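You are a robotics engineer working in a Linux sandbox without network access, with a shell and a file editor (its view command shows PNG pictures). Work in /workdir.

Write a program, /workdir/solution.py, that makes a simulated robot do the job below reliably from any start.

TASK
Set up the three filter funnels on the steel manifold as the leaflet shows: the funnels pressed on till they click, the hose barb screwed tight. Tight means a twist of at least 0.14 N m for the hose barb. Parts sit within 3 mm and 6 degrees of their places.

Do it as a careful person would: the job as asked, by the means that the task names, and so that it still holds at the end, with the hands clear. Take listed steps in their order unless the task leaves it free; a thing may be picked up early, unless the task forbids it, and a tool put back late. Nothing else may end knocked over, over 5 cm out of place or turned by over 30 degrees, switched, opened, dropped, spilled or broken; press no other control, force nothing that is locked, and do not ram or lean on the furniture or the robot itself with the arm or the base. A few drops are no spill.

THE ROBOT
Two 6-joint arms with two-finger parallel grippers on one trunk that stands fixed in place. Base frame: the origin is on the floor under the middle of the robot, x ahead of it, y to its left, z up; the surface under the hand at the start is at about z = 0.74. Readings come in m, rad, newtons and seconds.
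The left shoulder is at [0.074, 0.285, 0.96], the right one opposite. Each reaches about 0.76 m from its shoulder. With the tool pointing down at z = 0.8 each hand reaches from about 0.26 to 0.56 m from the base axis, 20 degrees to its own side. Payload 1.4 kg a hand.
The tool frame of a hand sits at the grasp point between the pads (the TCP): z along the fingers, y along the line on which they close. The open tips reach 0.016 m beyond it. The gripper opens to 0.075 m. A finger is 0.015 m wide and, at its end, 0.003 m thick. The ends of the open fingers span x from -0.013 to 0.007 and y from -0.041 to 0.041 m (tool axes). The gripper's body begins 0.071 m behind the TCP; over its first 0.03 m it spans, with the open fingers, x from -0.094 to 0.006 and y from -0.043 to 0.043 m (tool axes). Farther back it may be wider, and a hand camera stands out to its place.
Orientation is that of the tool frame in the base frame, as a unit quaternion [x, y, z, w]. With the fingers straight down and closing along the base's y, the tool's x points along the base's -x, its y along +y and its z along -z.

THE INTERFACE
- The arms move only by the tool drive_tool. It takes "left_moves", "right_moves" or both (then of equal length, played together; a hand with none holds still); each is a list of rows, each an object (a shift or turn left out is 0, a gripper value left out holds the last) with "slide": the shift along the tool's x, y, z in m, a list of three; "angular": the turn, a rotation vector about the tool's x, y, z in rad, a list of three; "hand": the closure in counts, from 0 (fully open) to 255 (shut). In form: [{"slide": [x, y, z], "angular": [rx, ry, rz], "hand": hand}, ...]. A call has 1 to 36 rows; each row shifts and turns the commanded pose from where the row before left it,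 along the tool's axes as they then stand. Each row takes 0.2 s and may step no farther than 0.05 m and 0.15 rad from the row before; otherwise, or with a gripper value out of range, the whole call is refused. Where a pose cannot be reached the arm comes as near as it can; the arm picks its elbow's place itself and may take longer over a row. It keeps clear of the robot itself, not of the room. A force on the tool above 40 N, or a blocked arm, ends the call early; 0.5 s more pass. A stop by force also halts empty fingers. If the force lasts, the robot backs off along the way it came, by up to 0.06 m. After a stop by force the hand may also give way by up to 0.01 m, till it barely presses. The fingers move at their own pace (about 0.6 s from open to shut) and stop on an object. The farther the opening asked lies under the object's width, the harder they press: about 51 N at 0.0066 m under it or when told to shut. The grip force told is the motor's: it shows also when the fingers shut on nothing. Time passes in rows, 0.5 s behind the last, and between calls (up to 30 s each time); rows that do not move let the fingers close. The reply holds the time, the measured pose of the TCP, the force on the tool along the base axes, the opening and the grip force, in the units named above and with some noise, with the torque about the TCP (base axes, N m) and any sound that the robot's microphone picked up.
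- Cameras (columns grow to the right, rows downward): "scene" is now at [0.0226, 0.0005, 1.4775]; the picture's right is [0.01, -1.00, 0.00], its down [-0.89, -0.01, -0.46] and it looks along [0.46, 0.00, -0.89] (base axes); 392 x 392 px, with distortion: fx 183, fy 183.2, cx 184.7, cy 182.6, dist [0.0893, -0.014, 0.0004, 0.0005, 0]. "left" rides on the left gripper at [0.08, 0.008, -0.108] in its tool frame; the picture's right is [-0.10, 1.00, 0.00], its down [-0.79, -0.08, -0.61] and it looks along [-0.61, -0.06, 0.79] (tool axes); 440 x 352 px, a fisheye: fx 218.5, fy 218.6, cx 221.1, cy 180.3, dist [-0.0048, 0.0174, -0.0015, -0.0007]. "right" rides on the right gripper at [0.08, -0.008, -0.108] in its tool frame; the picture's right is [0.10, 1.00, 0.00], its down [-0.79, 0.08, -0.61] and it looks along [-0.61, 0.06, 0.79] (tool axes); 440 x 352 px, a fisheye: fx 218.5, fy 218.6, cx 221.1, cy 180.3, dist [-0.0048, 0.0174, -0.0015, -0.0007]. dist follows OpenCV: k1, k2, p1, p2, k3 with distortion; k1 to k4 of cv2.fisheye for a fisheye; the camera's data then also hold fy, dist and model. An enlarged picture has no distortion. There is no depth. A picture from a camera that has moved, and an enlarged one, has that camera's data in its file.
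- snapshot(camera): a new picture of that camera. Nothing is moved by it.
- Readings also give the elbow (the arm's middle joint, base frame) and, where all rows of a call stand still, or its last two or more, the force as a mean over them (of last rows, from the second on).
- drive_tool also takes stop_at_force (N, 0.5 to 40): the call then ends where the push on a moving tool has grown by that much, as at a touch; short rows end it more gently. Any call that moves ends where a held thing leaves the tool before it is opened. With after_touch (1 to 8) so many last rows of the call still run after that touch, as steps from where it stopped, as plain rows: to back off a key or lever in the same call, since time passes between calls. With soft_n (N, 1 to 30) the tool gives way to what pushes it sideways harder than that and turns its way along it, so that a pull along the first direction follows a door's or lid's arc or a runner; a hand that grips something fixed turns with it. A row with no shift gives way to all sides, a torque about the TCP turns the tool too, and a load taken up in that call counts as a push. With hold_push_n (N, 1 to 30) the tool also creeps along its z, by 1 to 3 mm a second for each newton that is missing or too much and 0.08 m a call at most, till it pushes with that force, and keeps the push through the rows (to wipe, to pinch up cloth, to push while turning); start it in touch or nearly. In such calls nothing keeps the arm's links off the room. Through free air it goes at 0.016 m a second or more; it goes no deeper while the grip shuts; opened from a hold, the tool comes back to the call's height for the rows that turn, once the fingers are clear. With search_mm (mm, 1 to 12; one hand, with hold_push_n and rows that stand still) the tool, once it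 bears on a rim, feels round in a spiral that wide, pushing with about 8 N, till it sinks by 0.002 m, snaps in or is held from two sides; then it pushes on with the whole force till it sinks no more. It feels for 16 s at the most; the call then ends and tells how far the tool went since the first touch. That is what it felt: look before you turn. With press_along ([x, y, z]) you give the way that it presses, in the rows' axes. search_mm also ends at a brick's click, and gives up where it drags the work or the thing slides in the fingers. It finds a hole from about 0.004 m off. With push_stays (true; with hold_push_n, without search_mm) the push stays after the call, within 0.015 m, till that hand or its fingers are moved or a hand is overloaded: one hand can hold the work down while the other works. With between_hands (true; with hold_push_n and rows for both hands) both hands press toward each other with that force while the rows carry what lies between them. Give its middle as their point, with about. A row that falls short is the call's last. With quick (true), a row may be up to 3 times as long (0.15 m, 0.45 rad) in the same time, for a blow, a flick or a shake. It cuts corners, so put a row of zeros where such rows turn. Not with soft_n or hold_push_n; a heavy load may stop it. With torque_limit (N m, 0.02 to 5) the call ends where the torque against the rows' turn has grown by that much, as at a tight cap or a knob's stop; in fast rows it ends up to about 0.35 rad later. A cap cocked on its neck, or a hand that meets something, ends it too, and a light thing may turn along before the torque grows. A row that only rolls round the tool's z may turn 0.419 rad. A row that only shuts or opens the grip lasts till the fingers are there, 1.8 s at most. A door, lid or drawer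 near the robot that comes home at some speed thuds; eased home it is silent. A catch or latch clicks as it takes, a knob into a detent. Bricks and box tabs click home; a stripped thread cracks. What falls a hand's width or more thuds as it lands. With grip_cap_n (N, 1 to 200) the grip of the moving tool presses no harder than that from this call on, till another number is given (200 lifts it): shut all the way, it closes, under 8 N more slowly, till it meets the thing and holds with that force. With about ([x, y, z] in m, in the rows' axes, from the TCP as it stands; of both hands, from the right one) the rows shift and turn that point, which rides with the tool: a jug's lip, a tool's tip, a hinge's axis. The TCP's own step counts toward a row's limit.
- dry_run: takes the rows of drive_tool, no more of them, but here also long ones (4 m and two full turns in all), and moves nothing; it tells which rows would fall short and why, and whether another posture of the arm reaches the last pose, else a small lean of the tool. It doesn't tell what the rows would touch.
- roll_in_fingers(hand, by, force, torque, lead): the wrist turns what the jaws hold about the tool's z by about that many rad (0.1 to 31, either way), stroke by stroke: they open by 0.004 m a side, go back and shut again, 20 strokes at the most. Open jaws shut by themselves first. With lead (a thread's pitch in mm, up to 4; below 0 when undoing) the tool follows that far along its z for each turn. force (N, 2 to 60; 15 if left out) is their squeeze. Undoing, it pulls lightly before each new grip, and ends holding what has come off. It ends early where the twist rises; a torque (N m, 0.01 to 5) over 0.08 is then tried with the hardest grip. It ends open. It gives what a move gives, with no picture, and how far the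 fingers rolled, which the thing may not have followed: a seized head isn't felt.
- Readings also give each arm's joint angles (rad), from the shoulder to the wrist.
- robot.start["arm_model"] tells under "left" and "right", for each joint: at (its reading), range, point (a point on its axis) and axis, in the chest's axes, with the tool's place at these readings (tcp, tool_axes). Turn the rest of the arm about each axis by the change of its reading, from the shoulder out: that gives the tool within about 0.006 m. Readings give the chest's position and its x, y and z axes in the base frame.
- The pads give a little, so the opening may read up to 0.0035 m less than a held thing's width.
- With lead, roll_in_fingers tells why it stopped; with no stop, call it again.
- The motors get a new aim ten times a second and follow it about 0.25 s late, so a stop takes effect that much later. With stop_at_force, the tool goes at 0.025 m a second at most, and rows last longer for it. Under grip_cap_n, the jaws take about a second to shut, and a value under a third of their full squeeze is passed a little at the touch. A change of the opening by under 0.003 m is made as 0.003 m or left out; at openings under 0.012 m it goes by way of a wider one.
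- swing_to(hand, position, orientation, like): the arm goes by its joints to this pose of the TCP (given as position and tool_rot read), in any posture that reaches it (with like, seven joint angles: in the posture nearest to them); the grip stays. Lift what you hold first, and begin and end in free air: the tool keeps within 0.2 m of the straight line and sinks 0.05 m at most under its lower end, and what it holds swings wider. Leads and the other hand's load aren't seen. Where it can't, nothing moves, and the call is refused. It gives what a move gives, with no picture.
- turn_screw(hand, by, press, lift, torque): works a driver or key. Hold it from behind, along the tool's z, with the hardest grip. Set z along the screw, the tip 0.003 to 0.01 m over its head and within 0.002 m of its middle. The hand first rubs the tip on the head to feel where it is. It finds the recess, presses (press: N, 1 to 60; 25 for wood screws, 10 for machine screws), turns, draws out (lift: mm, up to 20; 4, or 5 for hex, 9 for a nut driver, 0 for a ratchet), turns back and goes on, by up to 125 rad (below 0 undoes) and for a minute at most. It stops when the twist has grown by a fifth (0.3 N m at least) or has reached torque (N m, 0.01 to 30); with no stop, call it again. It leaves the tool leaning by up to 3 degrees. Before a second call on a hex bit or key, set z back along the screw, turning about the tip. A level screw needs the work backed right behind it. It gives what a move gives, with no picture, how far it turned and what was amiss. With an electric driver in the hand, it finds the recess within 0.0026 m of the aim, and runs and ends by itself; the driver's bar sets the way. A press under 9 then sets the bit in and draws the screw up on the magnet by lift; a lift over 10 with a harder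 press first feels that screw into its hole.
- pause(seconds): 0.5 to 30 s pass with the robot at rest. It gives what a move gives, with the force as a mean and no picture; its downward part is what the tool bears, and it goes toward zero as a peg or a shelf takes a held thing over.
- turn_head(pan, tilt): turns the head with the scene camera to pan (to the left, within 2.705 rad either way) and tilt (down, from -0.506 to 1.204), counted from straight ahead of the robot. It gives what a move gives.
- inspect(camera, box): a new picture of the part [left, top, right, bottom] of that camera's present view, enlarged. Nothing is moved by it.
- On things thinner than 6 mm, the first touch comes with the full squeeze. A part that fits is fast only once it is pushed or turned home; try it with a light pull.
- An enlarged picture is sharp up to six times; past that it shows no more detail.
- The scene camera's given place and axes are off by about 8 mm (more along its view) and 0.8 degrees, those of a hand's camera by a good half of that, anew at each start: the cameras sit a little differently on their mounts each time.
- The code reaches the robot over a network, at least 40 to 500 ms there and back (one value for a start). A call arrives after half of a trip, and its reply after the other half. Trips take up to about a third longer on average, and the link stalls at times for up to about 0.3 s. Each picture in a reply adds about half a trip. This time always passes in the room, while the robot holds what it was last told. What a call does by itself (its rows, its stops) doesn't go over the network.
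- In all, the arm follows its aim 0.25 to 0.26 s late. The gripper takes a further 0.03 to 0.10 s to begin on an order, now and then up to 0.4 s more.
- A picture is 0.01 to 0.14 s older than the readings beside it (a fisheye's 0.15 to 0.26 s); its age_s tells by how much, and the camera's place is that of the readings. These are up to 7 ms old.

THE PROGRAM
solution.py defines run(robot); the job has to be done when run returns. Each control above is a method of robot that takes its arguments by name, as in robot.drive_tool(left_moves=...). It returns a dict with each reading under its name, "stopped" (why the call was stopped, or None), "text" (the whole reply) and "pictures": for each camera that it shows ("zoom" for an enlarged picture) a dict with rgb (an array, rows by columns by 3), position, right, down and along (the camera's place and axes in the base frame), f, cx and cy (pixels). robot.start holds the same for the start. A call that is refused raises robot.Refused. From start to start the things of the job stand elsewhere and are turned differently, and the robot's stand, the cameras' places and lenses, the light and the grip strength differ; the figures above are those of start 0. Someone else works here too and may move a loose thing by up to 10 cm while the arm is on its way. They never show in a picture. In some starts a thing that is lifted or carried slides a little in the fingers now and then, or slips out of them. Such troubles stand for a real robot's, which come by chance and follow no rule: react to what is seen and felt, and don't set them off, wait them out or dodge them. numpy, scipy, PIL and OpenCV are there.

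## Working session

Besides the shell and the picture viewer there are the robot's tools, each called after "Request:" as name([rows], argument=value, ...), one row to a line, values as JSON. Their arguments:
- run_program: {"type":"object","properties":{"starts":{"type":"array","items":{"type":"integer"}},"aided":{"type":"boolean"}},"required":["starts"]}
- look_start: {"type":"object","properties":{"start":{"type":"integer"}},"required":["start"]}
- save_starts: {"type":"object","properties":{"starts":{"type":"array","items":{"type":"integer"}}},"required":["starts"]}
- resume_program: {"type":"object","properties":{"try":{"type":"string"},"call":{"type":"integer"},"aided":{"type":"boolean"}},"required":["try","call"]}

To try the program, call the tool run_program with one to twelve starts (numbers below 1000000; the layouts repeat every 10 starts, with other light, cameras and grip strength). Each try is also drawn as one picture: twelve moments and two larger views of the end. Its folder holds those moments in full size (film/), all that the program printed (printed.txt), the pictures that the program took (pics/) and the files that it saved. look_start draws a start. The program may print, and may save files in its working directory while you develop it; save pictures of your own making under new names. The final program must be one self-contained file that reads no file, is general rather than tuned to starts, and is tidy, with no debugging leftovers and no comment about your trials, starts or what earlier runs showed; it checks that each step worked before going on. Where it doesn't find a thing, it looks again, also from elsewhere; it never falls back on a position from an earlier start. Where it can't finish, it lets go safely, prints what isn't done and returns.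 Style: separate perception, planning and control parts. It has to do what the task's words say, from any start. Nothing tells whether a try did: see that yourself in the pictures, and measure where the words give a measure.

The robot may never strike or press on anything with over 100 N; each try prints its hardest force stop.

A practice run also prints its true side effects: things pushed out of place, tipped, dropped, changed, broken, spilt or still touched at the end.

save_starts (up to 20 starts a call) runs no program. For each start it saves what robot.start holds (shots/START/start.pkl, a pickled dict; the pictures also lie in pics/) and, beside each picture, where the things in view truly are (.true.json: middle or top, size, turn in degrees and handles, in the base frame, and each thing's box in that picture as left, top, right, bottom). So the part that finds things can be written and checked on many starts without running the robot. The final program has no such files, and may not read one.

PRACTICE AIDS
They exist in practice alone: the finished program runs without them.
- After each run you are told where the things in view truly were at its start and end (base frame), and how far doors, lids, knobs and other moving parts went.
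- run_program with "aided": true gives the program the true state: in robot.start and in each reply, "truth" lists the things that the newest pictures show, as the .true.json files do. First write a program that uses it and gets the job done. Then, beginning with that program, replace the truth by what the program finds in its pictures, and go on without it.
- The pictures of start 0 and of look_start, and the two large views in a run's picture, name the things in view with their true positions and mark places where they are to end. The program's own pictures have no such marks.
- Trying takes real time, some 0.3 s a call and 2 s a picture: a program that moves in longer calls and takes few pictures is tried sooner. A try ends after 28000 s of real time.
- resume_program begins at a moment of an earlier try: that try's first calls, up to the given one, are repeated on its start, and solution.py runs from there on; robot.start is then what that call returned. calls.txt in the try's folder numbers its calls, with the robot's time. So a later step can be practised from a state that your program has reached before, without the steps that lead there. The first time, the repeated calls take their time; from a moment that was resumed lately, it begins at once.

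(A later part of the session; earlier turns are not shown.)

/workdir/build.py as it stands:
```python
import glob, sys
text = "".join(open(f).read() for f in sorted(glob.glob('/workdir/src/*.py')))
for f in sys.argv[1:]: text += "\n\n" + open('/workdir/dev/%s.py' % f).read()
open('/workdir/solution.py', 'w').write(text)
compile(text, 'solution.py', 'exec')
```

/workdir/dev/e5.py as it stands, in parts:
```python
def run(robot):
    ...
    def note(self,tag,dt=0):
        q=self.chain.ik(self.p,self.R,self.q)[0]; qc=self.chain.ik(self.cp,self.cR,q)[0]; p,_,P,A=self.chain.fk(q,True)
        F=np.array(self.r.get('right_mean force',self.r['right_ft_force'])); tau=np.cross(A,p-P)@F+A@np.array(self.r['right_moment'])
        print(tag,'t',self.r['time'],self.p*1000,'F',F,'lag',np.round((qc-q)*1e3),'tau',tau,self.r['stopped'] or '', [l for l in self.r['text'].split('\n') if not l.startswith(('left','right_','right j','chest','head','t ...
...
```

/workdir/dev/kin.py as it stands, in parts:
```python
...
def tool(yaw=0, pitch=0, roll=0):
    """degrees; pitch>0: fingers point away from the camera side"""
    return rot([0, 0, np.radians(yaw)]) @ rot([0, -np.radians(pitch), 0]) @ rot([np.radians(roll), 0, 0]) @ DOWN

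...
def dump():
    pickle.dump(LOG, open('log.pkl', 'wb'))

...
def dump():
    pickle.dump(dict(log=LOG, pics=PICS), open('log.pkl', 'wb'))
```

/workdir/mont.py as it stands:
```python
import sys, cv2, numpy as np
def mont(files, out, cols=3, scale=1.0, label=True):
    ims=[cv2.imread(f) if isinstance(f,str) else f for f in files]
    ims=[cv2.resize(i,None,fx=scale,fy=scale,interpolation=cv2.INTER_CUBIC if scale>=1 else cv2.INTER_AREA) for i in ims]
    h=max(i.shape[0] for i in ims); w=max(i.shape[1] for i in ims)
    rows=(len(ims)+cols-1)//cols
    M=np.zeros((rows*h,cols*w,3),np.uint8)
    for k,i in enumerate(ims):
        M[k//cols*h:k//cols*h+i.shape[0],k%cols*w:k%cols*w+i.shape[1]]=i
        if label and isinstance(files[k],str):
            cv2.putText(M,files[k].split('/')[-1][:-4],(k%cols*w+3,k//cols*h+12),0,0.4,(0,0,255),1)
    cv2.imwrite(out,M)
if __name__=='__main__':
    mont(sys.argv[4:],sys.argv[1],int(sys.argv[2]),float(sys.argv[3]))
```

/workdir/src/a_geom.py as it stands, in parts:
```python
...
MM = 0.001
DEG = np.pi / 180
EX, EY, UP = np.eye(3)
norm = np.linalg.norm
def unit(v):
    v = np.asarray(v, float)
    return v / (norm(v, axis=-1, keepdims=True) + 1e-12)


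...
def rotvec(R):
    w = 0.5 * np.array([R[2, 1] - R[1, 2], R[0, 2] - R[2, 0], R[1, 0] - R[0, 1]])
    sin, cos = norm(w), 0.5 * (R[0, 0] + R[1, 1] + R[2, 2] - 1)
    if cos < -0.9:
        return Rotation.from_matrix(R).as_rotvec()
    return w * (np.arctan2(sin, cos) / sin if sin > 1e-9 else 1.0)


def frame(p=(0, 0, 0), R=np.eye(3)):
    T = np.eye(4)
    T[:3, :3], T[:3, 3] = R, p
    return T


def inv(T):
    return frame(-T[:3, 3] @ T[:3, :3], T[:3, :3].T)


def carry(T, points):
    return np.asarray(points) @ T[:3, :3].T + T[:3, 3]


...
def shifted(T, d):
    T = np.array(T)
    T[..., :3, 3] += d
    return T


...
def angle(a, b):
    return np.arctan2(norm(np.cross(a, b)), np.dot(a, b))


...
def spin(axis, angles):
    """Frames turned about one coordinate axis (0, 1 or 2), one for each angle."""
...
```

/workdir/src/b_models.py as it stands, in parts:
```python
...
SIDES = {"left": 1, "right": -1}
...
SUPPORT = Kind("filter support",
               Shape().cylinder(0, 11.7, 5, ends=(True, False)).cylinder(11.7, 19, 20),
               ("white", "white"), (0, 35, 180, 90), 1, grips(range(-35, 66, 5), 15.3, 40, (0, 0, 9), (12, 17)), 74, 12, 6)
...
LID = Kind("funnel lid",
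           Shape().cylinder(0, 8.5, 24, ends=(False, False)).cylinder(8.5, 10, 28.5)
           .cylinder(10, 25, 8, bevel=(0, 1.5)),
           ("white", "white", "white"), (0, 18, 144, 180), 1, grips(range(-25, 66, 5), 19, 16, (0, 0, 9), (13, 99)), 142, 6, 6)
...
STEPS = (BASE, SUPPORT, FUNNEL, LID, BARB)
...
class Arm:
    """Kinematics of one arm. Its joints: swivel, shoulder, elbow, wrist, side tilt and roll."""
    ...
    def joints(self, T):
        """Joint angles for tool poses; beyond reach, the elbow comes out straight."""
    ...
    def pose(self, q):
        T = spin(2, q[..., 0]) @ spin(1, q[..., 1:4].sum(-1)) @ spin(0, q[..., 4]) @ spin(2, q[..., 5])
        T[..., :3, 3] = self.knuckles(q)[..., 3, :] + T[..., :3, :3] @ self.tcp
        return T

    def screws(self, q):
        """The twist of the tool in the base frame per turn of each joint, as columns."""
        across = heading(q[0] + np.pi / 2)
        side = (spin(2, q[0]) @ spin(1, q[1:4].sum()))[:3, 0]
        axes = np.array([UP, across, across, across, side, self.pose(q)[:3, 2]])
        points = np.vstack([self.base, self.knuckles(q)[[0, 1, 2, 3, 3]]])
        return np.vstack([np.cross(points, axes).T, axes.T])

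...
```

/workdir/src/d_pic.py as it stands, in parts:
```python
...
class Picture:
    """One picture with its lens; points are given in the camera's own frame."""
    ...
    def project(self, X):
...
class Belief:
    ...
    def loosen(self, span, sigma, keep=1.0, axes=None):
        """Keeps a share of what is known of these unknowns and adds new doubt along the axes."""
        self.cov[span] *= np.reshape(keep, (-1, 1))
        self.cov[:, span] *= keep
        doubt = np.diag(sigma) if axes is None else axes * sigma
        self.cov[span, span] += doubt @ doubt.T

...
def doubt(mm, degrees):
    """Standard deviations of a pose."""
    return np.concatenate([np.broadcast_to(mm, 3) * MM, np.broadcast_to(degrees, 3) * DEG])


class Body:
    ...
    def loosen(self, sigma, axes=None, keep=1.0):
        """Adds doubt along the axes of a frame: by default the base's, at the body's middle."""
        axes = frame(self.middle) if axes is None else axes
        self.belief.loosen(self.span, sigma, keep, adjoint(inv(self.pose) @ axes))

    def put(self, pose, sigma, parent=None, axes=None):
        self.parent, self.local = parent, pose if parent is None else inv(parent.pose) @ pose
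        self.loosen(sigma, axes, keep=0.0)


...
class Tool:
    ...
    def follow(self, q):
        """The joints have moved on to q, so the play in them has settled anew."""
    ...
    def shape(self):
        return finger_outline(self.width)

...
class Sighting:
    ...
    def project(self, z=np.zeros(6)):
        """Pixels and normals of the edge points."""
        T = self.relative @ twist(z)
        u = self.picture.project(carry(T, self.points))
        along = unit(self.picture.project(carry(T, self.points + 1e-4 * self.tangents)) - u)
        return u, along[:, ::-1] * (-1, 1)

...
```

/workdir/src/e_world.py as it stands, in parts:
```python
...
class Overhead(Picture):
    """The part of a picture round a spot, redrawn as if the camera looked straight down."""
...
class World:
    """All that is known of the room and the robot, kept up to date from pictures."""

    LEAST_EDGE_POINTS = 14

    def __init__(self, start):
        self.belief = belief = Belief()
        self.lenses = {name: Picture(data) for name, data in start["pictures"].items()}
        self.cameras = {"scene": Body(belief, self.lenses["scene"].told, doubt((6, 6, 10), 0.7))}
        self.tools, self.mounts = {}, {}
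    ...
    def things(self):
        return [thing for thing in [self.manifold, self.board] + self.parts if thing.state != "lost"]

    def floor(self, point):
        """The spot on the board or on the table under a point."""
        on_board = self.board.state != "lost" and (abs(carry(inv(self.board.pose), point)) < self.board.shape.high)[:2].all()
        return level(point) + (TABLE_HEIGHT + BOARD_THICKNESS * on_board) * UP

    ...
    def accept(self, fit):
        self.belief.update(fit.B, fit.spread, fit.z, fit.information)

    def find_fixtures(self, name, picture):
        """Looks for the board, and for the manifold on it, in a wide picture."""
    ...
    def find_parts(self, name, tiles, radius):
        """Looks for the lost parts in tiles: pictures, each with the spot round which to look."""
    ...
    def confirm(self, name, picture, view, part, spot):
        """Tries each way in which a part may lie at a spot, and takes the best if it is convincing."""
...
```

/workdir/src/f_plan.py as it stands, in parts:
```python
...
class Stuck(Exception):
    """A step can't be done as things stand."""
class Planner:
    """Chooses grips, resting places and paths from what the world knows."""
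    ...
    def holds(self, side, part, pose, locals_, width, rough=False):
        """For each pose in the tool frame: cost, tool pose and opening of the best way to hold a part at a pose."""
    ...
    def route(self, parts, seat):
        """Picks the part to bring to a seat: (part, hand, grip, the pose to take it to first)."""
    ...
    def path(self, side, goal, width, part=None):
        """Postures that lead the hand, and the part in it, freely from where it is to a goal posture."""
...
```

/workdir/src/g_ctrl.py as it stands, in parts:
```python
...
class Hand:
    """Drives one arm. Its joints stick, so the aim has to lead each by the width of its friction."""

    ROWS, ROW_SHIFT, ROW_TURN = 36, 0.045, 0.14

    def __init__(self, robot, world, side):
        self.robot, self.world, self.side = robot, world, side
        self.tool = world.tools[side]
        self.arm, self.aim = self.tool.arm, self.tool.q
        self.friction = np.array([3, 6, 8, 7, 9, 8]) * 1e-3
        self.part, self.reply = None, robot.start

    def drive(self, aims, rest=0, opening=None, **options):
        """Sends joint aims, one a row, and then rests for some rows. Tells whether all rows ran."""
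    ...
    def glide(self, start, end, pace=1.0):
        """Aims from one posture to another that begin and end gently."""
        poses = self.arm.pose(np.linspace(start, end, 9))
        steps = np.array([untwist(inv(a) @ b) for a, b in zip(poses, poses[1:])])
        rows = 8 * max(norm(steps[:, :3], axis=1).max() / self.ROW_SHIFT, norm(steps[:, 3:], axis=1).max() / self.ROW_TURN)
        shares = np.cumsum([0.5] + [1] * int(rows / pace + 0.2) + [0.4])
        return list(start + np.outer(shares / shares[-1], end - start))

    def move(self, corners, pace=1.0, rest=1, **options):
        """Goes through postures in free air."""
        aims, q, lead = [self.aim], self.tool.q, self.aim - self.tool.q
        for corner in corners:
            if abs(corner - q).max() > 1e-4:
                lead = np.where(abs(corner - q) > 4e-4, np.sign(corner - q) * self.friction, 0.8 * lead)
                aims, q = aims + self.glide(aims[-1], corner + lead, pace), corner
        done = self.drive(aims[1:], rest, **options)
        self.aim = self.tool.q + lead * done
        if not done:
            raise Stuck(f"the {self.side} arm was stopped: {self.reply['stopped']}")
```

Request:
run_program(starts=[4], aided=true)

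```text
start 4: the program ran to its end; ended at 97 s after 72 calls; force stops 0; side effects: none; picture: runs/009_start4/film.png
truly, at the start (base frame, m): filter base middle [0.579, -0.238, 0.769], turned -3.0 degrees; filter support middle [0.287, 0.09, 0.757], turned -77.0 degrees; funnel lid middle [0.492, 0.225, 0.76], turned -90.0 degrees; filter base middle [0.399, -0.263, 0.769], turned -90.0 degrees; filter support middle [0.271, 0.024, 0.757], turned 82.0 degrees; funnel lid middle [0.348, 0.372, 0.758], turned -2.0 degrees; filter base middle [0.27, -0.228, 0.769], turned -110.0 degrees; filter support middle [0.386, -0.181, 0.757], turned -101.0 degrees; funnel lid middle [0.267, 0.282, 0.76], turned 30.0 degrees; filter funnel middle [0.503, -0.441, 0.768], turned -153.0 degrees; filter funnel middle [0.409, -0.369, 0.776], turned -121.0 degrees; filter funnel middle [0.268, -0.334, 0.775], turned -80.0 degrees; hose barb middle [0.432, 0.37, 0.753], turned 19.0 degrees; steel manifold middle [0.477, -0.02, 0.778], turned -90.0 degrees; blue work board middle [0.427, -0.02, 0.75], turned -90.0 degrees
truly, at the end (base frame, m): filter base middle [0.579, -0.238, 0.769], turned -3.0 degrees; filter support middle [0.287, 0.09, 0.757], turned -77.0 degrees; funnel lid middle [0.492, 0.225, 0.76], turned -90.0 degrees; filter base middle [0.399, -0.263, 0.769], turned -90.0 degrees; filter support middle [0.271, 0.024, 0.757], turned 82.0 degrees; funnel lid middle [0.348, 0.372, 0.758], turned -2.0 degrees; filter base middle [0.27, -0.228, 0.769], turned -110.0 degrees; filter support middle [0.386, -0.181, 0.757], turned -101.0 degrees; funnel lid middle [0.267, 0.282, 0.76], turned 30.0 degrees; filter funnel middle [0.503,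 -0.441, 0.768], turned -153.0 degrees; filter funnel middle [0.409, -0.369, 0.776], turned -121.0 degrees; filter funnel middle [0.268, -0.334, 0.775], turned -80.0 degrees; hose barb middle [0.432, 0.37, 0.753], turned 19.0 degrees; steel manifold middle [0.477, -0.02, 0.778], turned -90.0 degrees; filter manifold leaflet middle [0.748, 0.012, 0.873], turned -94.0 degrees; blue work board middle [0.427, -0.02, 0.75], turned -90.0 degrees
10.3] mm [-1.0 -1.2 -1.4] [-1.0 -1.1 -1.3]
(0, 0, 0)    want [ -1.0  -1.7  -2.4  -1.5  -8.9 -10.3] res [ -1.6   1.3 -13.6   1.2  -9.2  -6.3] mm [3.9 1.9 3.1] [3.8 2.3 3.1]
(0, 0, 0)    want [ -34.1  315.6 -476.7 -264.7   20.4  -42.1] res [ 0.2 -0.7  5.1  6.7  7.4 -4.1] mm [-2.1 -2.2 -2.4] [-2.1 -2.2 -2.4]
(0, 0, 0)    want [-0.2  0.7 -5.1 -6.7 -7.4  4.1] res [-0.3 -0.5 -0.3 -7.4 -8.3  6.9] mm [1.0 2.0 1.4] [1.0 2.0 1.4]
(0, 0, -20)  want [  0.3  27.7  36.7 -56.2   8.3  -6.9] res [  0.0  -4.2  18.8 -10.0   4.9  -8.0] mm [-2.0 -2.0 -2.6] [-2.5 -2.2 -3.3]
(0, 0, 0)    want [ -0.0   4.2 -18.8  10.0  -4.9   8.0] res [ 1.7  0.7 -4.3  7.9 -3.1  8.0] mm [-0.9  1.7  0.5] [-1.0  1.6  0.1]
(0, 0, -5)   want [ -1.7   6.7  12.3 -23.4   3.1  -8.0] res [-0.3  4.7 -8.4  9.0  8.4 -9.7] mm [ 1.0 -2.2 -1.0] [ 0.8 -1.8 -0.7]
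(2, 0, 0)    want [-1.2  2.4 -4.3 -3.4 -9.4  8.7] res [  0.1  -0.1   2.3 -15.4 -11.8   6.2] mm [1.5 2.9 1.0] [1.5 3.0 1.3]
(1, 0, 0)    want [-0.8  3.7 -8.7 18.2 11.3 -6.7] res [ 0.8 -2.2 -2.6 12.9 13.0 -3.6] mm [-0.7 -2.6  0.7] [-0.9 -2.3  0.5]
(-1, 0, 0)   want [ -0.1  -1.4   9.0 -15.7 -12.4   4.2] res [ -1.2  -1.0  11.6  -6.6 -14.3   5.1] mm [-2.5  1.1 -2.9] [-2.5  1.1 -2.9]
(-1, 0, 0)   want [ 1.9 -2.6 -5.3  3.8 14.8 -4.6] res [  3.1   2.5 -16.0  13.9   6.9  -8.4] mm [1.4 0.8 2.8] [1.4 0.8 2.7]
(0, 2, 0)    want [  0.7   0.3  11.1 -11.6  -4.2  11.1] res [  1.3  -1.9  14.3 -15.8  -6.0   8.0] mm [-1.5  1.7 -2.1] [-1.5  1.7 -2.1]
(0, 1, 0)    want [  0.6   3.3 -16.7  16.9   7.3  -6.7] res [  0.1   2.5 -14.3   8.7   8.9  -8.0] mm [ 2.6 -0.9  2.7] [ 2.6 -0.9  2.8]
(0, -1, 0)   want [ -2.0  -3.8  16.8  -9.9 -10.2   6.7] res [ -1.1   1.0  16.2 -10.8  -3.6   5.4] mm [-2.5 -0.8 -5.0] [-2.6 -0.8 -5.1]
(0, -1, 0)   want [ -0.8  -2.4 -13.7   9.6   2.3  -6.8] res [-0.8 -2.0 -6.8  5.0  9.5 -0.6] mm [ 1.8 -1.5  3.0] [ 1.8 -1.5  3.0]
(0, 0, -5)   want [  0.8   9.7  14.4 -20.3  -9.5   0.6] res [ 5.0 -1.2  1.7  1.0 -7.1  4.0] mm [-2.0  4.0 -0.1] [-2.0  3.8 -0.1]
(0, 0, -5)   want [ -5.0   9.2   5.5 -16.1   7.1  -4.0] res [-5.2  2.6  3.7 -4.2  2.0 -5.7] mm [ 0.8 -3.6 -1.8] [ 0.7 -3.6 -2.2]
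(0, 0, 10)   want [  5.2 -18.2 -18.5  34.7  -2.0   5.7] res [  2.8   0.6 -11.2   8.4   0.5   6.8] mm [0.8 2.3 2.7] [0.8 2.3 2.7]
(0, 0, -10)  want [ -2.8  15.1  26.0 -38.8  -0.5  -6.8] res [ -1.9  -0.3   6.8 -10.6  -5.4  -8.7] mm [ 0.3 -0.5 -0.9] [ 0.3 -0.5 -0.9]
(0, 0, 0)    want [ 1.9  0.3 -6.8 10.6  5.4  8.7] res [ 1.1 -0.1  0.1  5.3  2.7  7.2] mm [-1.2  0.1 -0.7] [-1.2  0.1 -0.7]
```

```bash
cd /workdir && cat > dev/e6.py <<'EOF'
import pickle
def run(robot):
    w=World(robot.start); h=Hand(robot,w,'right'); arm=h.arm; L=[]
    def go(tag,aims,rest=0):
        h.drive(aims,rest); L.append((tag,h.aim,h.tool.q,np.array(h.reply['right_joint angles'])))
    for p,pitch in (([0.42,-0.15,0.88],20),([0.6,-0.1,0.88],45)):
        q=arm.joints(frame(p)@spin(2,.3)@spin(1,np.pi-pitch*DEG))
        go('a',h.glide(h.aim,q),2)
        s=np.array([1,1,1,-1,1,1])*1e-3
        for d in [2]*14+[-2]*18: go('stair',[h.aim+d*s])
        for d in (30,-30,20,-20,12,-12,12,12,12,-12,-12): go('step',[h.aim+d*s])
        for d in (30,-30,20,-20,12,-12,12,12,12,-12,-12): go('ramp',[h.aim+d*s*k/6 for k in range(1,7)])
        for d in (30,-30,10,-10,4,4,-4,-4): go('dith',[h.aim+(d+a)*s for a in (20,-17,14,-11,9,-7,5,-3,0)])
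        for k in range(2): go('wait',[],10)
    pickle.dump(L,open('log.pkl','wb'))
EOF
python3 build.py e6
```

```text
(no output)
```

Request:
run_program(starts=[4], aided=true)

```text
start 4: the program ran to its end; ended at 166 s after 130 calls; force stops 0; side effects: none; picture: runs/010_start4/film.png
truly, at the start (base frame, m): filter base middle [0.579, -0.238, 0.769], turned -3.0 degrees; filter support middle [0.287, 0.09, 0.757], turned -77.0 degrees; funnel lid middle [0.492, 0.225, 0.76], turned -90.0 degrees; filter base middle [0.399, -0.263, 0.769], turned -90.0 degrees; filter support middle [0.271, 0.024, 0.757], turned 82.0 degrees; funnel lid middle [0.348, 0.372, 0.758], turned -2.0 degrees; filter base middle [0.27, -0.228, 0.769], turned -110.0 degrees; filter support middle [0.386, -0.181, 0.757], turned -101.0 degrees; funnel lid middle [0.267, 0.282, 0.76], turned 30.0 degrees; filter funnel middle [0.503, -0.441, 0.768], turned -153.0 degrees; filter funnel middle [0.409, -0.369, 0.776], turned -121.0 degrees; filter funnel middle [0.268, -0.334, 0.775], turned -80.0 degrees; hose barb middle [0.432, 0.37, 0.753], turned 19.0 degrees; steel manifold middle [0.477, -0.02, 0.778], turned -90.0 degrees; blue work board middle [0.427, -0.02, 0.75], turned -90.0 degrees
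truly, at the end (base frame, m): filter base middle [0.579, -0.238, 0.769], turned -3.0 degrees; filter support middle [0.287, 0.09, 0.757], turned -77.0 degrees; funnel lid middle [0.492, 0.225, 0.76], turned -90.0 degrees; filter base middle [0.399, -0.263, 0.769], turned -90.0 degrees; filter support middle [0.271, 0.024, 0.757], turned 82.0 degrees; funnel lid middle [0.348, 0.372, 0.758], turned -2.0 degrees; filter base middle [0.27, -0.228, 0.769], turned -110.0 degrees; filter support middle [0.386, -0.181, 0.757], turned -101.0 degrees; funnel lid middle [0.267, 0.282, 0.76], turned 30.0 degrees; filter funnel middle [0.503, -0.441, 0.768], turned -153.0 degrees; filter funnel middle [0.409, -0.369, 0.776], turned -121.0 degrees; filter funnel middle [0.268, -0.334, 0.775], turned -80.0 degrees; hose barb middle [0.432, 0.37, 0.753], turned 19.0 degrees; steel manifold middle [0.477, -0.02, 0.778], turned -90.0 degrees; filter manifold leaflet middle [0.748, 0.012, 0.873], turned -94.0 degrees; blue work board middle [0.427, -0.02, 0.75], turned -90.0 degrees
```

```bash
cd /workdir && cat > dev/p1.py <<'EOF'
import pickle,numpy as np,cv2,sys
L=pickle.load(open(sys.argv[1]+'/log.pkl','rb')); n=len(L)//2
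im=np.full((6*190,1800,3),255,np.uint8)
for h in range(2):
    l=L[h*n:(h+1)*n]; A=np.array([x[1] for x in l]); Q=np.array([x[2] for x in l]); Q=(Q-A[0])*1e3; A=(A-A[0])*1e3
    for j in range(6):
        y0=95+190*j; X=h*900+10+np.arange(n)*880//n; m=(A[:,j].max()+A[:,j].min())/2
        for g in range(-40,50,10): cv2.line(im,(h*900,int(y0-3.2*(g-m))),(h*900+890,int(y0-3.2*(g-m))),(225,225,225)) if abs(g-m)<29 else 0
        for V,c in ((A,(255,0,0)),(Q,(0,0,255))):
            P=np.c_[X,y0-3.2*(V[:,j]-m)].astype(np.int32); cv2.polylines(im,[P],False,c,1,cv2.LINE_AA)
            for p in P: cv2.circle(im,tuple(map(int,p)),2,c,-1)
cv2.imwrite('/workdir/tmp/a.png',im)
EOF
python3 dev/p1.py runs/010_start4
```

```text
(no output)
```

View /workdir/tmp/a.png

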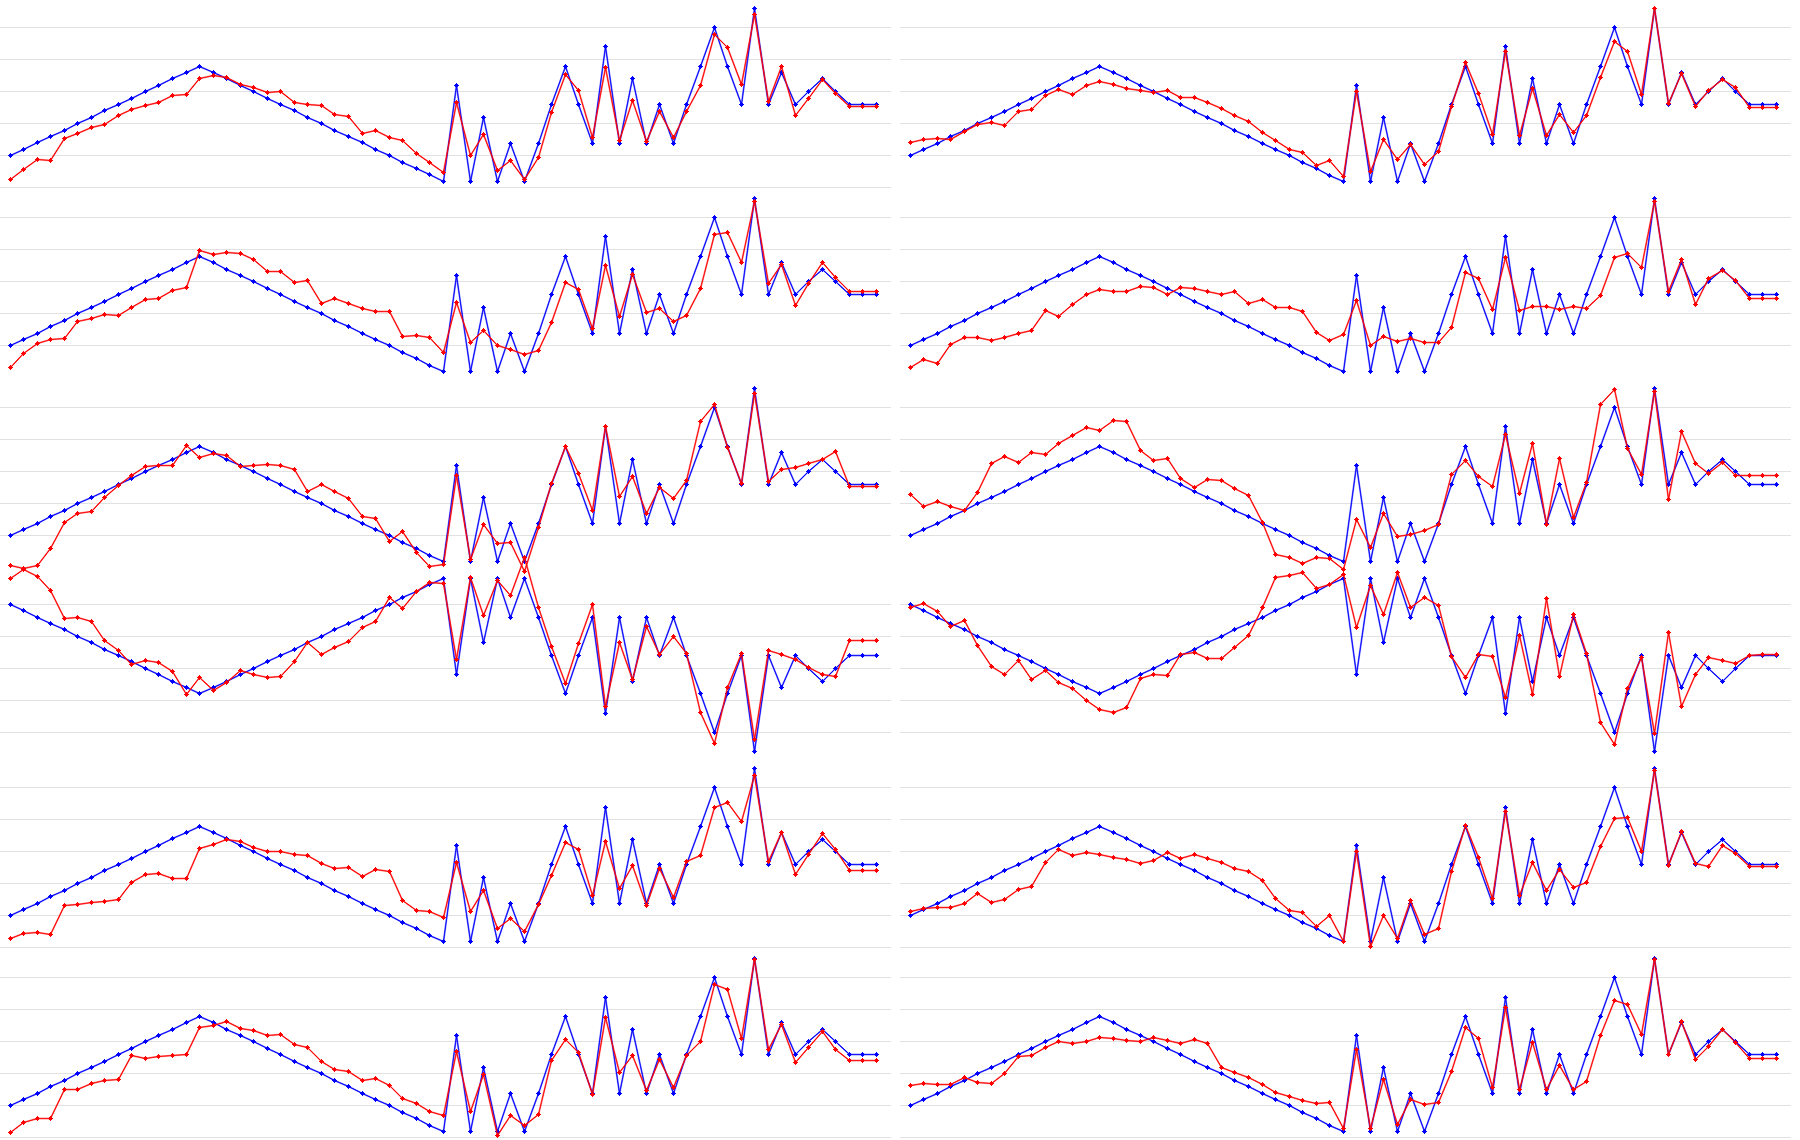

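```bash
cd /workdir && cat > dev/p2.py <<'EOF'
exec(open('/workdir/dev/lib.py').read())
L=pickle.load(open(sys.argv[1]+'/log.pkl','rb')); n=len(L)//2
w=World(pickle.load(open('/workdir/runs/007_start4/log.pkl','rb'))['log'][0]); arm=w.tools['right'].arm
im=np.full((6*190,1800,3),255,np.uint8)
for h in range(2):
    l=L[h*n:(h+1)*n]; T0=arm.pose(l[0][1]); F=spin(2,l[0][1][0])[:3,:3]
    def c(q): T=arm.pose(q); return np.r_[(T-T0)[:3,3]@F*3e3,rotvec(T[:3,:3]@T0[:3,:3].T)@F*.7e3]
    A=np.array([c(x[1]) for x in l]); Q=np.array([c(x[2]) for x in l])
    for tag in ('stair','step','ramp','dith'):
        m=[x[0]==tag for x in l]; E=(Q-A)[m]/([3]*3+[.7]*3); print(tag,E.mean(0),E.std(0))
    for j in range(6):
        y0=95+190*j; X=h*900+10+np.arange(n)*880//n; m=(A[:,j].max()+A[:,j].min())/2
        for g in range(-90,90,3): cv2.line(im,(h*900,int(y0-3.2*(g-m))),(h*900+890,int(y0-3.2*(g-m))),(225,225,225)) if abs(g-m)<27 else 0
        for V,c in ((A,(255,0,0)),(Q,(0,0,255))):
            P=np.c_[X,y0-3.2*(V[:,j]-m)].astype(np.int32); cv2.polylines(im,[P],False,c,1,cv2.LINE_AA)
            for p in P: cv2.circle(im,tuple(map(int,p)),2,c,-1)
    J=np.array([x[3][[0,1,3,4,5,6]] for x in l]); q=np.array([x[2] for x in l]); print([round(min((J[:,j]-q[:,j]).std(),(J[:,j]+q[:,j]).std())*1e3,2) for j in range(6)])
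cv2.imwrite('/workdir/tmp/a.png',im)
EOF
python3 dev/p2.py runs/010_start4
```

```text
stair [-0.23  0.1  -0.56  0.54  2.15  0.58] [0.79 0.75 2.86 5.91 5.26 3.72]
step [-0.56 -0.35  0.63 -0.65  1.74  1.27] [1.25 1.14 3.09 3.49 7.67 2.3 ]
ramp [-0.18 -0.24 -0.37  0.66 -0.11 -0.29] [1.02 0.83 2.72 5.48 6.82 3.36]
dith [-0.92 -0.25 -0.46  0.06  3.67  0.54] [0.38 0.48 1.01 1.43 1.71 1.19]
[np.float64(0.69), np.float64(0.91), np.float64(1.15), np.float64(1.38), np.float64(1.09), np.float64(0.99)]
stair [-0.65  0.41 -0.41  1.18  0.87  0.76] [0.56 1.13 3.86 2.25 7.56 3.27]
step [-0.48  0.82 -0.61  0.98  2.47  2.36] [1.53 1.73 5.8  2.69 8.78 2.47]
ramp [-0.63 -0.   -0.34 -0.24  0.88  1.9 ] [0.9  1.3  4.35 1.76 8.57 3.57]
dith [-0.55  0.11 -0.4   0.25  2.17  1.04] [0.31 0.48 0.74 0.99 2.29 1.52]
[np.float64(0.71), np.float64(0.76), np.float64(1.53), np.float64(1.82), np.float64(1.3), np.float64(0.85)]
```

View /workdir/tmp/a.png

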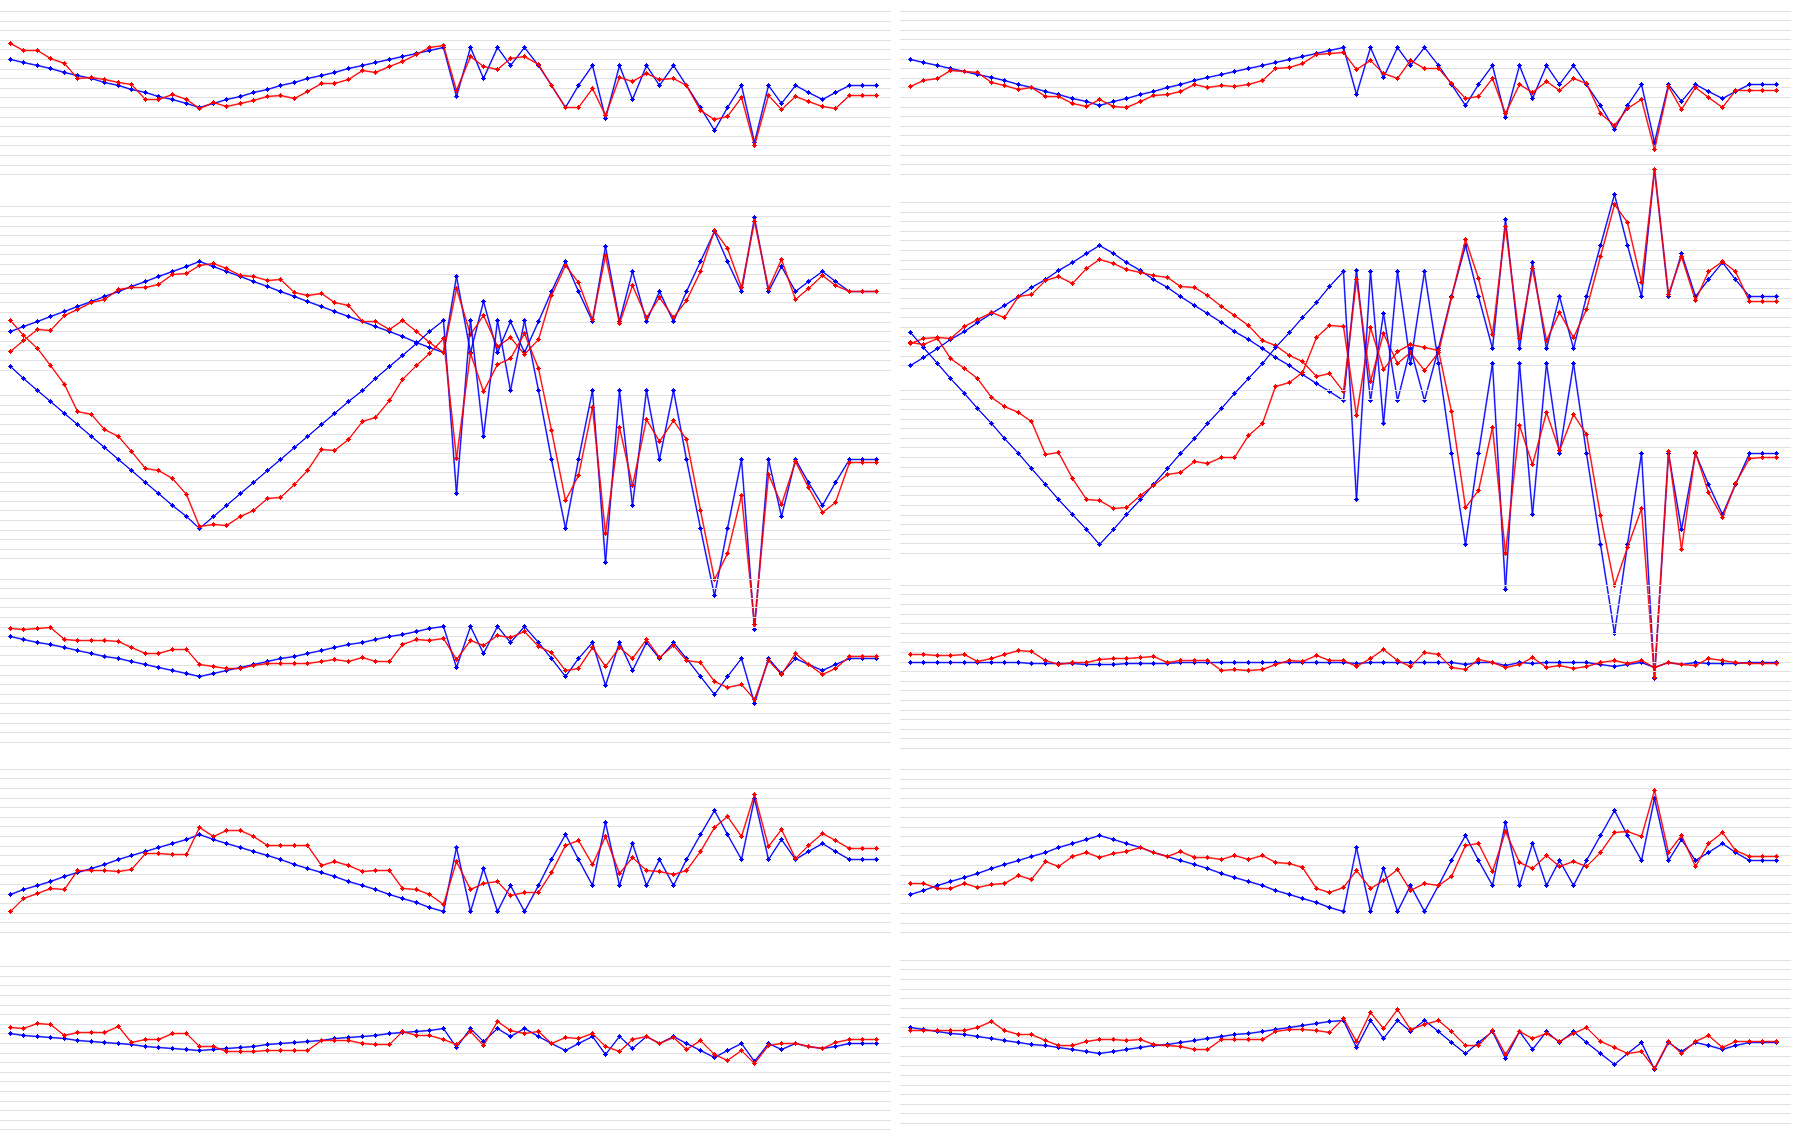

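```bash
cd /workdir
cat > src/e_zeyes.py <<'EOF'


class Eyes:
    """Takes pictures and hands them to the world."""

    def __init__(self, robot, world):
        self.robot, self.world = robot, world

    def shoot(self, name, points=None, margin=0.012):
        """A wide picture, or an enlarged one of some points; None if they are out of view."""
        world = self.world
        if points is None:
            picture = Picture(self.robot.snapshot(camera=name)["pictures"][name])
        else:
            lens, ahead = world.lenses[name], carry(inv(world.cameras[name].pose), points)
            u = lens.project(ahead)
            half = max(np.ptp(u, axis=0).max() / 2 + margin * lens.f[0] / norm(ahead, axis=1).mean(), lens.size[0] / 12)
            box = np.clip((u.min(0) + u.max(0)) / 2 + [[-half], [half]], 0, lens.size).round().astype(int)
            if (box[1] - box[0]).min() < 0.6 * half:
                return None
            picture = Picture(self.robot.inspect(camera=name, box=box.ravel().tolist())["pictures"]["zoom"])
        if name in SIDES:
            tool = world.tools[name]
            tool.follow(tool.arm.joints(picture.told @ inv(world.mounts[name])))
        return picture

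    def track(self, name, picture, bodies, least=0.55):
        """Corrects the world by where a picture shows some bodies. Tells whether it does show them."""
        fit = picture and self.world.fit(name, picture, bodies)
        if not fit or fit.quality < least:
            return False
        self.world.accept(fit)
        return True

    def glance(self, side):
        """Finds where a hand is from all that its camera sees."""
        picture = self.shoot(side)
        for part in self.world.parts:
            if part.state == "loose":
                part.loosen(doubt((0.7, 0.7, 0.1), 0.7))
        return self.track(side, picture, self.world.things()) and self.track(side, picture, self.world.things())

    def survey(self):
        """Looks over the whole table with the head camera for what is lost."""
        world = self.world
        if not world.find_fixtures("scene", self.shoot("scene")):
            return
        tiles = []
        for spot in carry(world.board.pose, [(x, y, 0) for x in (0.1, -0.11) for y in (0, -0.22, 0.22, -0.44, 0.44)]):
            picture = self.shoot("scene", [spot], 0.15)
            if picture:
                self.track("scene", picture, [world.manifold, world.board])
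                tiles.append((picture, spot))
        world.find_parts("scene", tiles, 0.125)
EOF
python3 - <<'EOF'
p='/workdir/src/g_ctrl.py'; s=open(p).read()
s=s[:s.index("    def move(self")]
s=s.replace("        self.friction = np.array([3, 6, 8, 7, 9, 8]) * 1e-3\n","")
s=s.replace("Its joints stick, so the aim has to lead each by the width of its friction.","Its joints are soft and stick, so they stay somewhat behind their aim.")
s=s.replace("36, 0.045, 0.14\n","36, 0.045, 0.14\n    FRICTION = np.array([8, 14, 20, 16, 12, 12]) * 1e-3   # the most that a free joint trails its aim\n")
s+='''    def move(self, corners, pace=1.0, rest=1, **options):
        """Aims at one posture after another in free air."""
        aims = [self.aim]
        for corner in corners:
            if abs(corner - aims[-1]).max() > (0.025 if corner is not corners[-1] else 0):
                aims += self.glide(aims[-1], corner, pace)
        if not self.drive(aims[1:], rest, **options):
            raise Stuck(f"the {self.side} arm was stopped: {self.reply['stopped']}")
        self.aim = self.tool.q + np.clip(self.aim - self.tool.q, -self.FRICTION, self.FRICTION)

    def nudge(self, pose, pace=0.3, rest=1, **options):
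        """Goes on to a pose close by, trailing the aim as it does now."""
        self.move([self.tool.joints(pose) + self.aim - self.tool.q], pace, rest, **options)

    def lean(self, q, force, point):
        """How far the aim has to lie beyond posture q for the tool to exert a force at a point."""
        return np.concatenate([force, np.cross(point, force)]) @ self.arm.screws(q) / Arm.STIFFNESS
'''
open(p,'w').write(s)
EOF
cat > dev/e7.py <<'EOF'
import pickle
def DEBUG(*a): pass
np.set_printoptions(suppress=True, precision=1, linewidth=200, floatmode='fixed')
PICS=[]
class Job:
    def __init__(s,robot):
        s.robot=robot; s.world=w=World(robot.start); s.eyes=Eyes(robot,w); s.planner=Planner(w); s.hands={k:Hand(robot,w,k) for k in SIDES}
    def keep(s,name,pic,tag):
        w=s.world
        PICS.append(dict(tag=tag,name=name,rgb=pic.rgb,f=pic.f[0],fy=pic.f[1],cx=pic.centre[0],cy=pic.centre[1],model=pic.model,dist=pic.dist,cam=w.cameras[name].pose,things=[(t.kind.name if t.kind else 'manifold' if t is w.manifold else 'board',t.state,t.pose) for t in w.things()],tools={k:(t.pose,t.width) for k,t in w.tools.items()}))
    def look(s,name,bodies,points,tag):
        pic=s.eyes.shoot(name,points); out=''
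        for b in bodies:
            f=s.world.fit(name,pic,[b])
            if f:
                out+=' | q%.2f %s%s'%(f.quality,f.z[:3]*1e3,f.z[3:5]/DEG)
                if f.quality>.5: s.world.accept(f)
        s.keep(name,pic,tag); print('  look',len(PICS)-1,tag,out); return pic
    def travel(s,h,pose,**k):
        h.move(s.planner.path(h.side,h.tool.joints(shifted(pose,.012*UP)),max(h.tool.width,k.get('opening',0)),h.part)+[h.tool.joints(pose)],**k)
    def park(s,h):
        sg=SIDES[h.side]; q=h.arm.joints(frame([0.16,0.56*sg,0.97])@spin(2,69*sg*DEG)@spin(1,np.pi))
        if abs(q-h.tool.q).max()>.1: h.move(s.planner.path(h.side,q,.075) if s.world.board.state!='lost' else [q],rest=0)
    def calibrate(s,h):
        sg=SIDES[h.side]; w=s.world
        for k,(p,yaw,pitch) in enumerate((((-.08,.2,.2),-25,-10),((-.02,.06,.17),-70,15),((-.03,.12,.17),30,0))):
            T=frame(carry(w.board.pose,np.array(p)*(1,sg,1)))@spin(2,yaw*sg*DEG)@spin(1,np.pi-pitch*DEG); T[0,3]=min(T[0,3],.44)
            s.travel(h,T)
            if k==0: s.look(h.side,[h.tool],carry(h.tool.pose,[(0,.05,0),(0,-.05,0)]),'fingers')
            print('glance',s.eyes.glance(h.side))
    def pick(s,part,side,grip,cap):
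        h=s.hands[side]; w=s.world
        c,T,op=(x[0] for x in s.planner.holds(side,part,part.pose,[grip.local],grip.width))
        rel=inv(part.pose)@T; up=unit(UP-T[2,1]*T[:3,1])
        s.travel(h,shifted(T,.045*up),opening=.075); s.eyes.glance(side)
        part.loosen(doubt(2,3)); pic=s.look(side,[part],carry(part.pose,part.shape.skin),'hover')
        if part.kind in (SUPPORT,LID):
            part.state='lost'; w.note=0; spot=w.floor(part.middle); print('confirm',w.confirm(side,pic,Overhead(pic,w.cameras[side].pose,spot,.08,MM),part,spot),angle(part.pose[:3,2],UP)/DEG); part.state='loose'
        T=min(part.pose@spin(2,np.arange(360)*DEG)@inv(grip.local),key=lambda X:norm((X-T)[:3,:3]))
        h.nudge(T,opening=op,rest=0); print('  at grasp',(h.tool.pose-T)[:3,3]*1e3)
        h.drive([],2,0,grip_cap_n=cap); print('  width',h.tool.width,h.reply[side+'_gripper_force'])
        L=inv(h.tool.pose)@part.pose
        part.put(part.pose,doubt(2,3),h.tool); part.state='held'; h.part=part
        h.nudge(shifted(T,.04*up),.5)
        s.look(side,[part],carry(part.pose,part.shape.skin),'lifted')
    def report(s,h,part,target,tag):
        r=h.reply; x=inv(target)@part.pose
        print('  ',tag,'off',x[:3,3]*1e3,'tilt',x[:2,2]/DEG,'F',np.array(r.get(h.side+'_mean force',r[h.side+'_ft_force'])),'w %.1f'%(h.tool.width*1e3),r['stopped'] or '',{k:v for k,v in r.items() if not k.startswith(('left','right','chest','head','time','text','pictures','truth','stopped'))} or '')
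    def place(s,part,side,target,seated):
        h=s.hands[side]; w=s.world; kind=part.kind
        c,T,op=(x[0] for x in s.planner.holds(side,part,target,[part.local],h.tool.width))
        goal=T@part.local; depth=kind.depth if seated else 0
        below=[w.manifold]+[p for p in w.parts if p.state=='seated' and norm((p.pose-target)[:2,3])<.02] if seated else [w.board]
        s.travel(h,shifted(T,(depth+.016)*UP)); s.eyes.glance(side)
        pts=lambda: np.vstack([carry(part.pose,part.shape.skin),carry(shifted(target,-.015*UP),part.shape.skin)])
        part.loosen(doubt(1,2)); s.look(side,below+[part],pts(),'above')
        h.nudge(shifted(goal,(depth+.006)*UP)@inv(part.local),.1)
        s.look(side,below+[part],pts(),'near'); s.report(h,part,target,'near')
        s.keep('scene',s.eyes.shoot('scene',pts()),'scene')
        lag=h.aim-h.tool.q
        h.drive(h.glide(h.aim,h.tool.joints(shifted(goal,(depth-.003)*UP)@inv(part.local))+lag,.08),2); s.report(h,part,target,'mouth')
        for F in [f for f in (1,2,4,7,11,15,20,26) if f<=MAXF[kind.name]] if seated else []:
            q=h.tool.joints(shifted(goal,((part.pose-goal)[2,3]-.002)*UP)@inv(part.local))
            h.drive(h.glide(h.aim,q+lag+h.lean(q,-F*UP,part.pose[:3,3]),.3),2); s.report(h,part,target,'F%d'%F)
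            if h.reply['stopped'] or 'click' in h.reply['text']: break
        h.drive(h.glide(h.aim,h.tool.q+lag,.6),2); s.report(h,part,target,'ease')
        part.loosen(doubt(1.5,2)); s.look(side,below+[part],pts(),'in'); s.report(h,part,target,'seen')
        h.drive([],2,h.tool.width+.014); part.put(part.pose,doubt(1,1.5),w.manifold if seated else None); part.state='seated' if seated else 'loose'; h.part=None
        h.nudge(shifted(h.tool.pose,.045*UP),.5)
        s.look(side,below+[part],pts(),'left'); s.report(h,part,target,'end')
MAXF={'filter base':15,'filter support':11,'filter funnel':26,'funnel lid':7,'hose barb':4}
def run(robot):
    s=Job(robot); w=s.world
    try:
        for h in s.hands.values(): s.park(h)
        s.eyes.survey()
        for h in s.hands.values(): s.calibrate(h); s.park(h)
        for kind in STEPS:
            for y in kind.places[:2]:
                for k in range(2):
                    seat=w.manifold.pose@frame([0,y,kind.seat])
                    part,side,grip,target=s.planner.route([p for p in w.parts if p.kind is kind and p.state=='loose'],seat)
                    print(kind.name,side,grip.pitch/DEG,target is seat,'t',s.hands[side].reply['time'])
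                    for o in SIDES:
                        if o!=side: s.park(s.hands[o])
                    s.pick(part,side,grip,30); s.place(part,side,w.manifold.pose@frame([0,y,kind.seat]) if target is seat else target,target is seat)
                    if target is seat: break
    finally:
        pickle.dump(PICS,open('log.pkl','wb')); print('.'*1900)
EOF
python3 build.py e7
```

```text
(no output)
```

Request:
run_program(starts=[4], aided=true)

```text
start 4: the program crashed; ended at 186 s after 135 calls; force stops 0; side effects: none; picture: runs/011_start4/film.png
truly, at the start (base frame, m): filter base middle [0.579, -0.238, 0.769], turned -3.0 degrees; filter support middle [0.287, 0.09, 0.757], turned -77.0 degrees; funnel lid middle [0.492, 0.225, 0.76], turned -90.0 degrees; filter base middle [0.399, -0.263, 0.769], turned -90.0 degrees; filter support middle [0.271, 0.024, 0.757], turned 82.0 degrees; funnel lid middle [0.348, 0.372, 0.758], turned -2.0 degrees; filter base middle [0.27, -0.228, 0.769], turned -110.0 degrees; filter support middle [0.386, -0.181, 0.757], turned -101.0 degrees; funnel lid middle [0.267, 0.282, 0.76], turned 30.0 degrees; filter funnel middle [0.503, -0.441, 0.768], turned -153.0 degrees; filter funnel middle [0.409, -0.369, 0.776], turned -121.0 degrees; filter funnel middle [0.268, -0.334, 0.775], turned -80.0 degrees; hose barb middle [0.432, 0.37, 0.753], turned 19.0 degrees; steel manifold middle [0.477, -0.02, 0.778], turned -90.0 degrees; blue work board middle [0.427, -0.02, 0.75], turned -90.0 degrees
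truly, at the end (base frame, m): filter base middle [0.579, -0.238, 0.769], turned -3.0 degrees; filter support middle [0.478, -0.005, 0.831], turned -107.0 degrees; funnel lid middle [0.492, 0.225, 0.76], turned -90.0 degrees; filter base middle [0.477, -0.005, 0.811], turned -73.0 degrees; filter support middle [0.477, -0.105, 0.831], turned 60.0 degrees; funnel lid middle [0.348, 0.372, 0.758], turned -2.0 degrees; filter base middle [0.477, -0.106, 0.811], turned -101.0 degrees; filter support middle [0.386, -0.181, 0.757], turned -101.0 degrees; funnel lid middle [0.267, 0.282, 0.76], turned 30.0 degrees; filter funnel middle [0.503, -0.441, 0.768], turned -153.0 degrees; filter funnel middle [0.477, -0.242, 0.783], turned 98.0 degrees; filter funnel middle [0.269, -0.339, 0.775], turned -83.0 degrees; hose barb middle [0.432, 0.37, 0.753], turned 19.0 degrees; steel manifold middle [0.477, -0.02, 0.778], turned -90.0 degrees; blue work board middle [0.427, -0.02, 0.75], turned -90.0 degrees; filter manifold leaflet middle [0.748, 0.012, 0.873], turned -94.0 degrees
...........................................................................................................................................................................................................................................................................................................................................................................................................................................................................................................................................................................................................................................................................................................................................................................................................................................................................................................................................................................................................................................................................................................................................................................................................................................
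Traceback (most recent call last):
  File "solution.py", line 1321, in run
    s.pick(part,side,grip,30); s.place(part,side,w.manifold.pose@frame([0,y,kind.seat]) if target is seat else target,target is seat)
                               ~~~~~~~^^^^^^^^^^^^^^^^^^^^^^^^^^^^^^^^^^^^^^^^^^^^^^^^^^^^^^^^^^^^^^^^^^^^^^^^^^^^^^^^^^^^^^^^^^^^^^^
  File "solution.py", line 1289, in place
    s.travel(h,shifted(T,(depth+.016)*UP)); s.eyes.glance(side)
    ~~~~~~~~^^^^^^^^^^^^^^^^^^^^^^^^^^^^^^
  File "solution.py", line 1255, in travel
    h.move(s.planner.path(h.side,h.tool.joints(shifted(pose,.012*UP)),max(h.tool.width,k.get('opening',0)),h.part)+[h.tool.joints(pose)],**k)
    ~~~~~~^^^^^^^^^^^^^^^^^^^^^^^^^^^^^^^^^^^^^^^^^^^^^^^^^^^^^^^^^^^^^^^^^^^^^^^^^^^^^^^^^^^^^^^^^^^^^^^^^^^^^^^^^^^^^^^^^^^^^^^^^^^^^^^^^^^
  File "solution.py", line 1224, in move
    raise Stuck(f"the {self.side} arm was stopped: {self.reply['stopped']}")
<run_path>.Stuck: the right arm was stopped: stopped in row 15 (right hand): the held thing left the tool; the commanded pose is now the measured one
```

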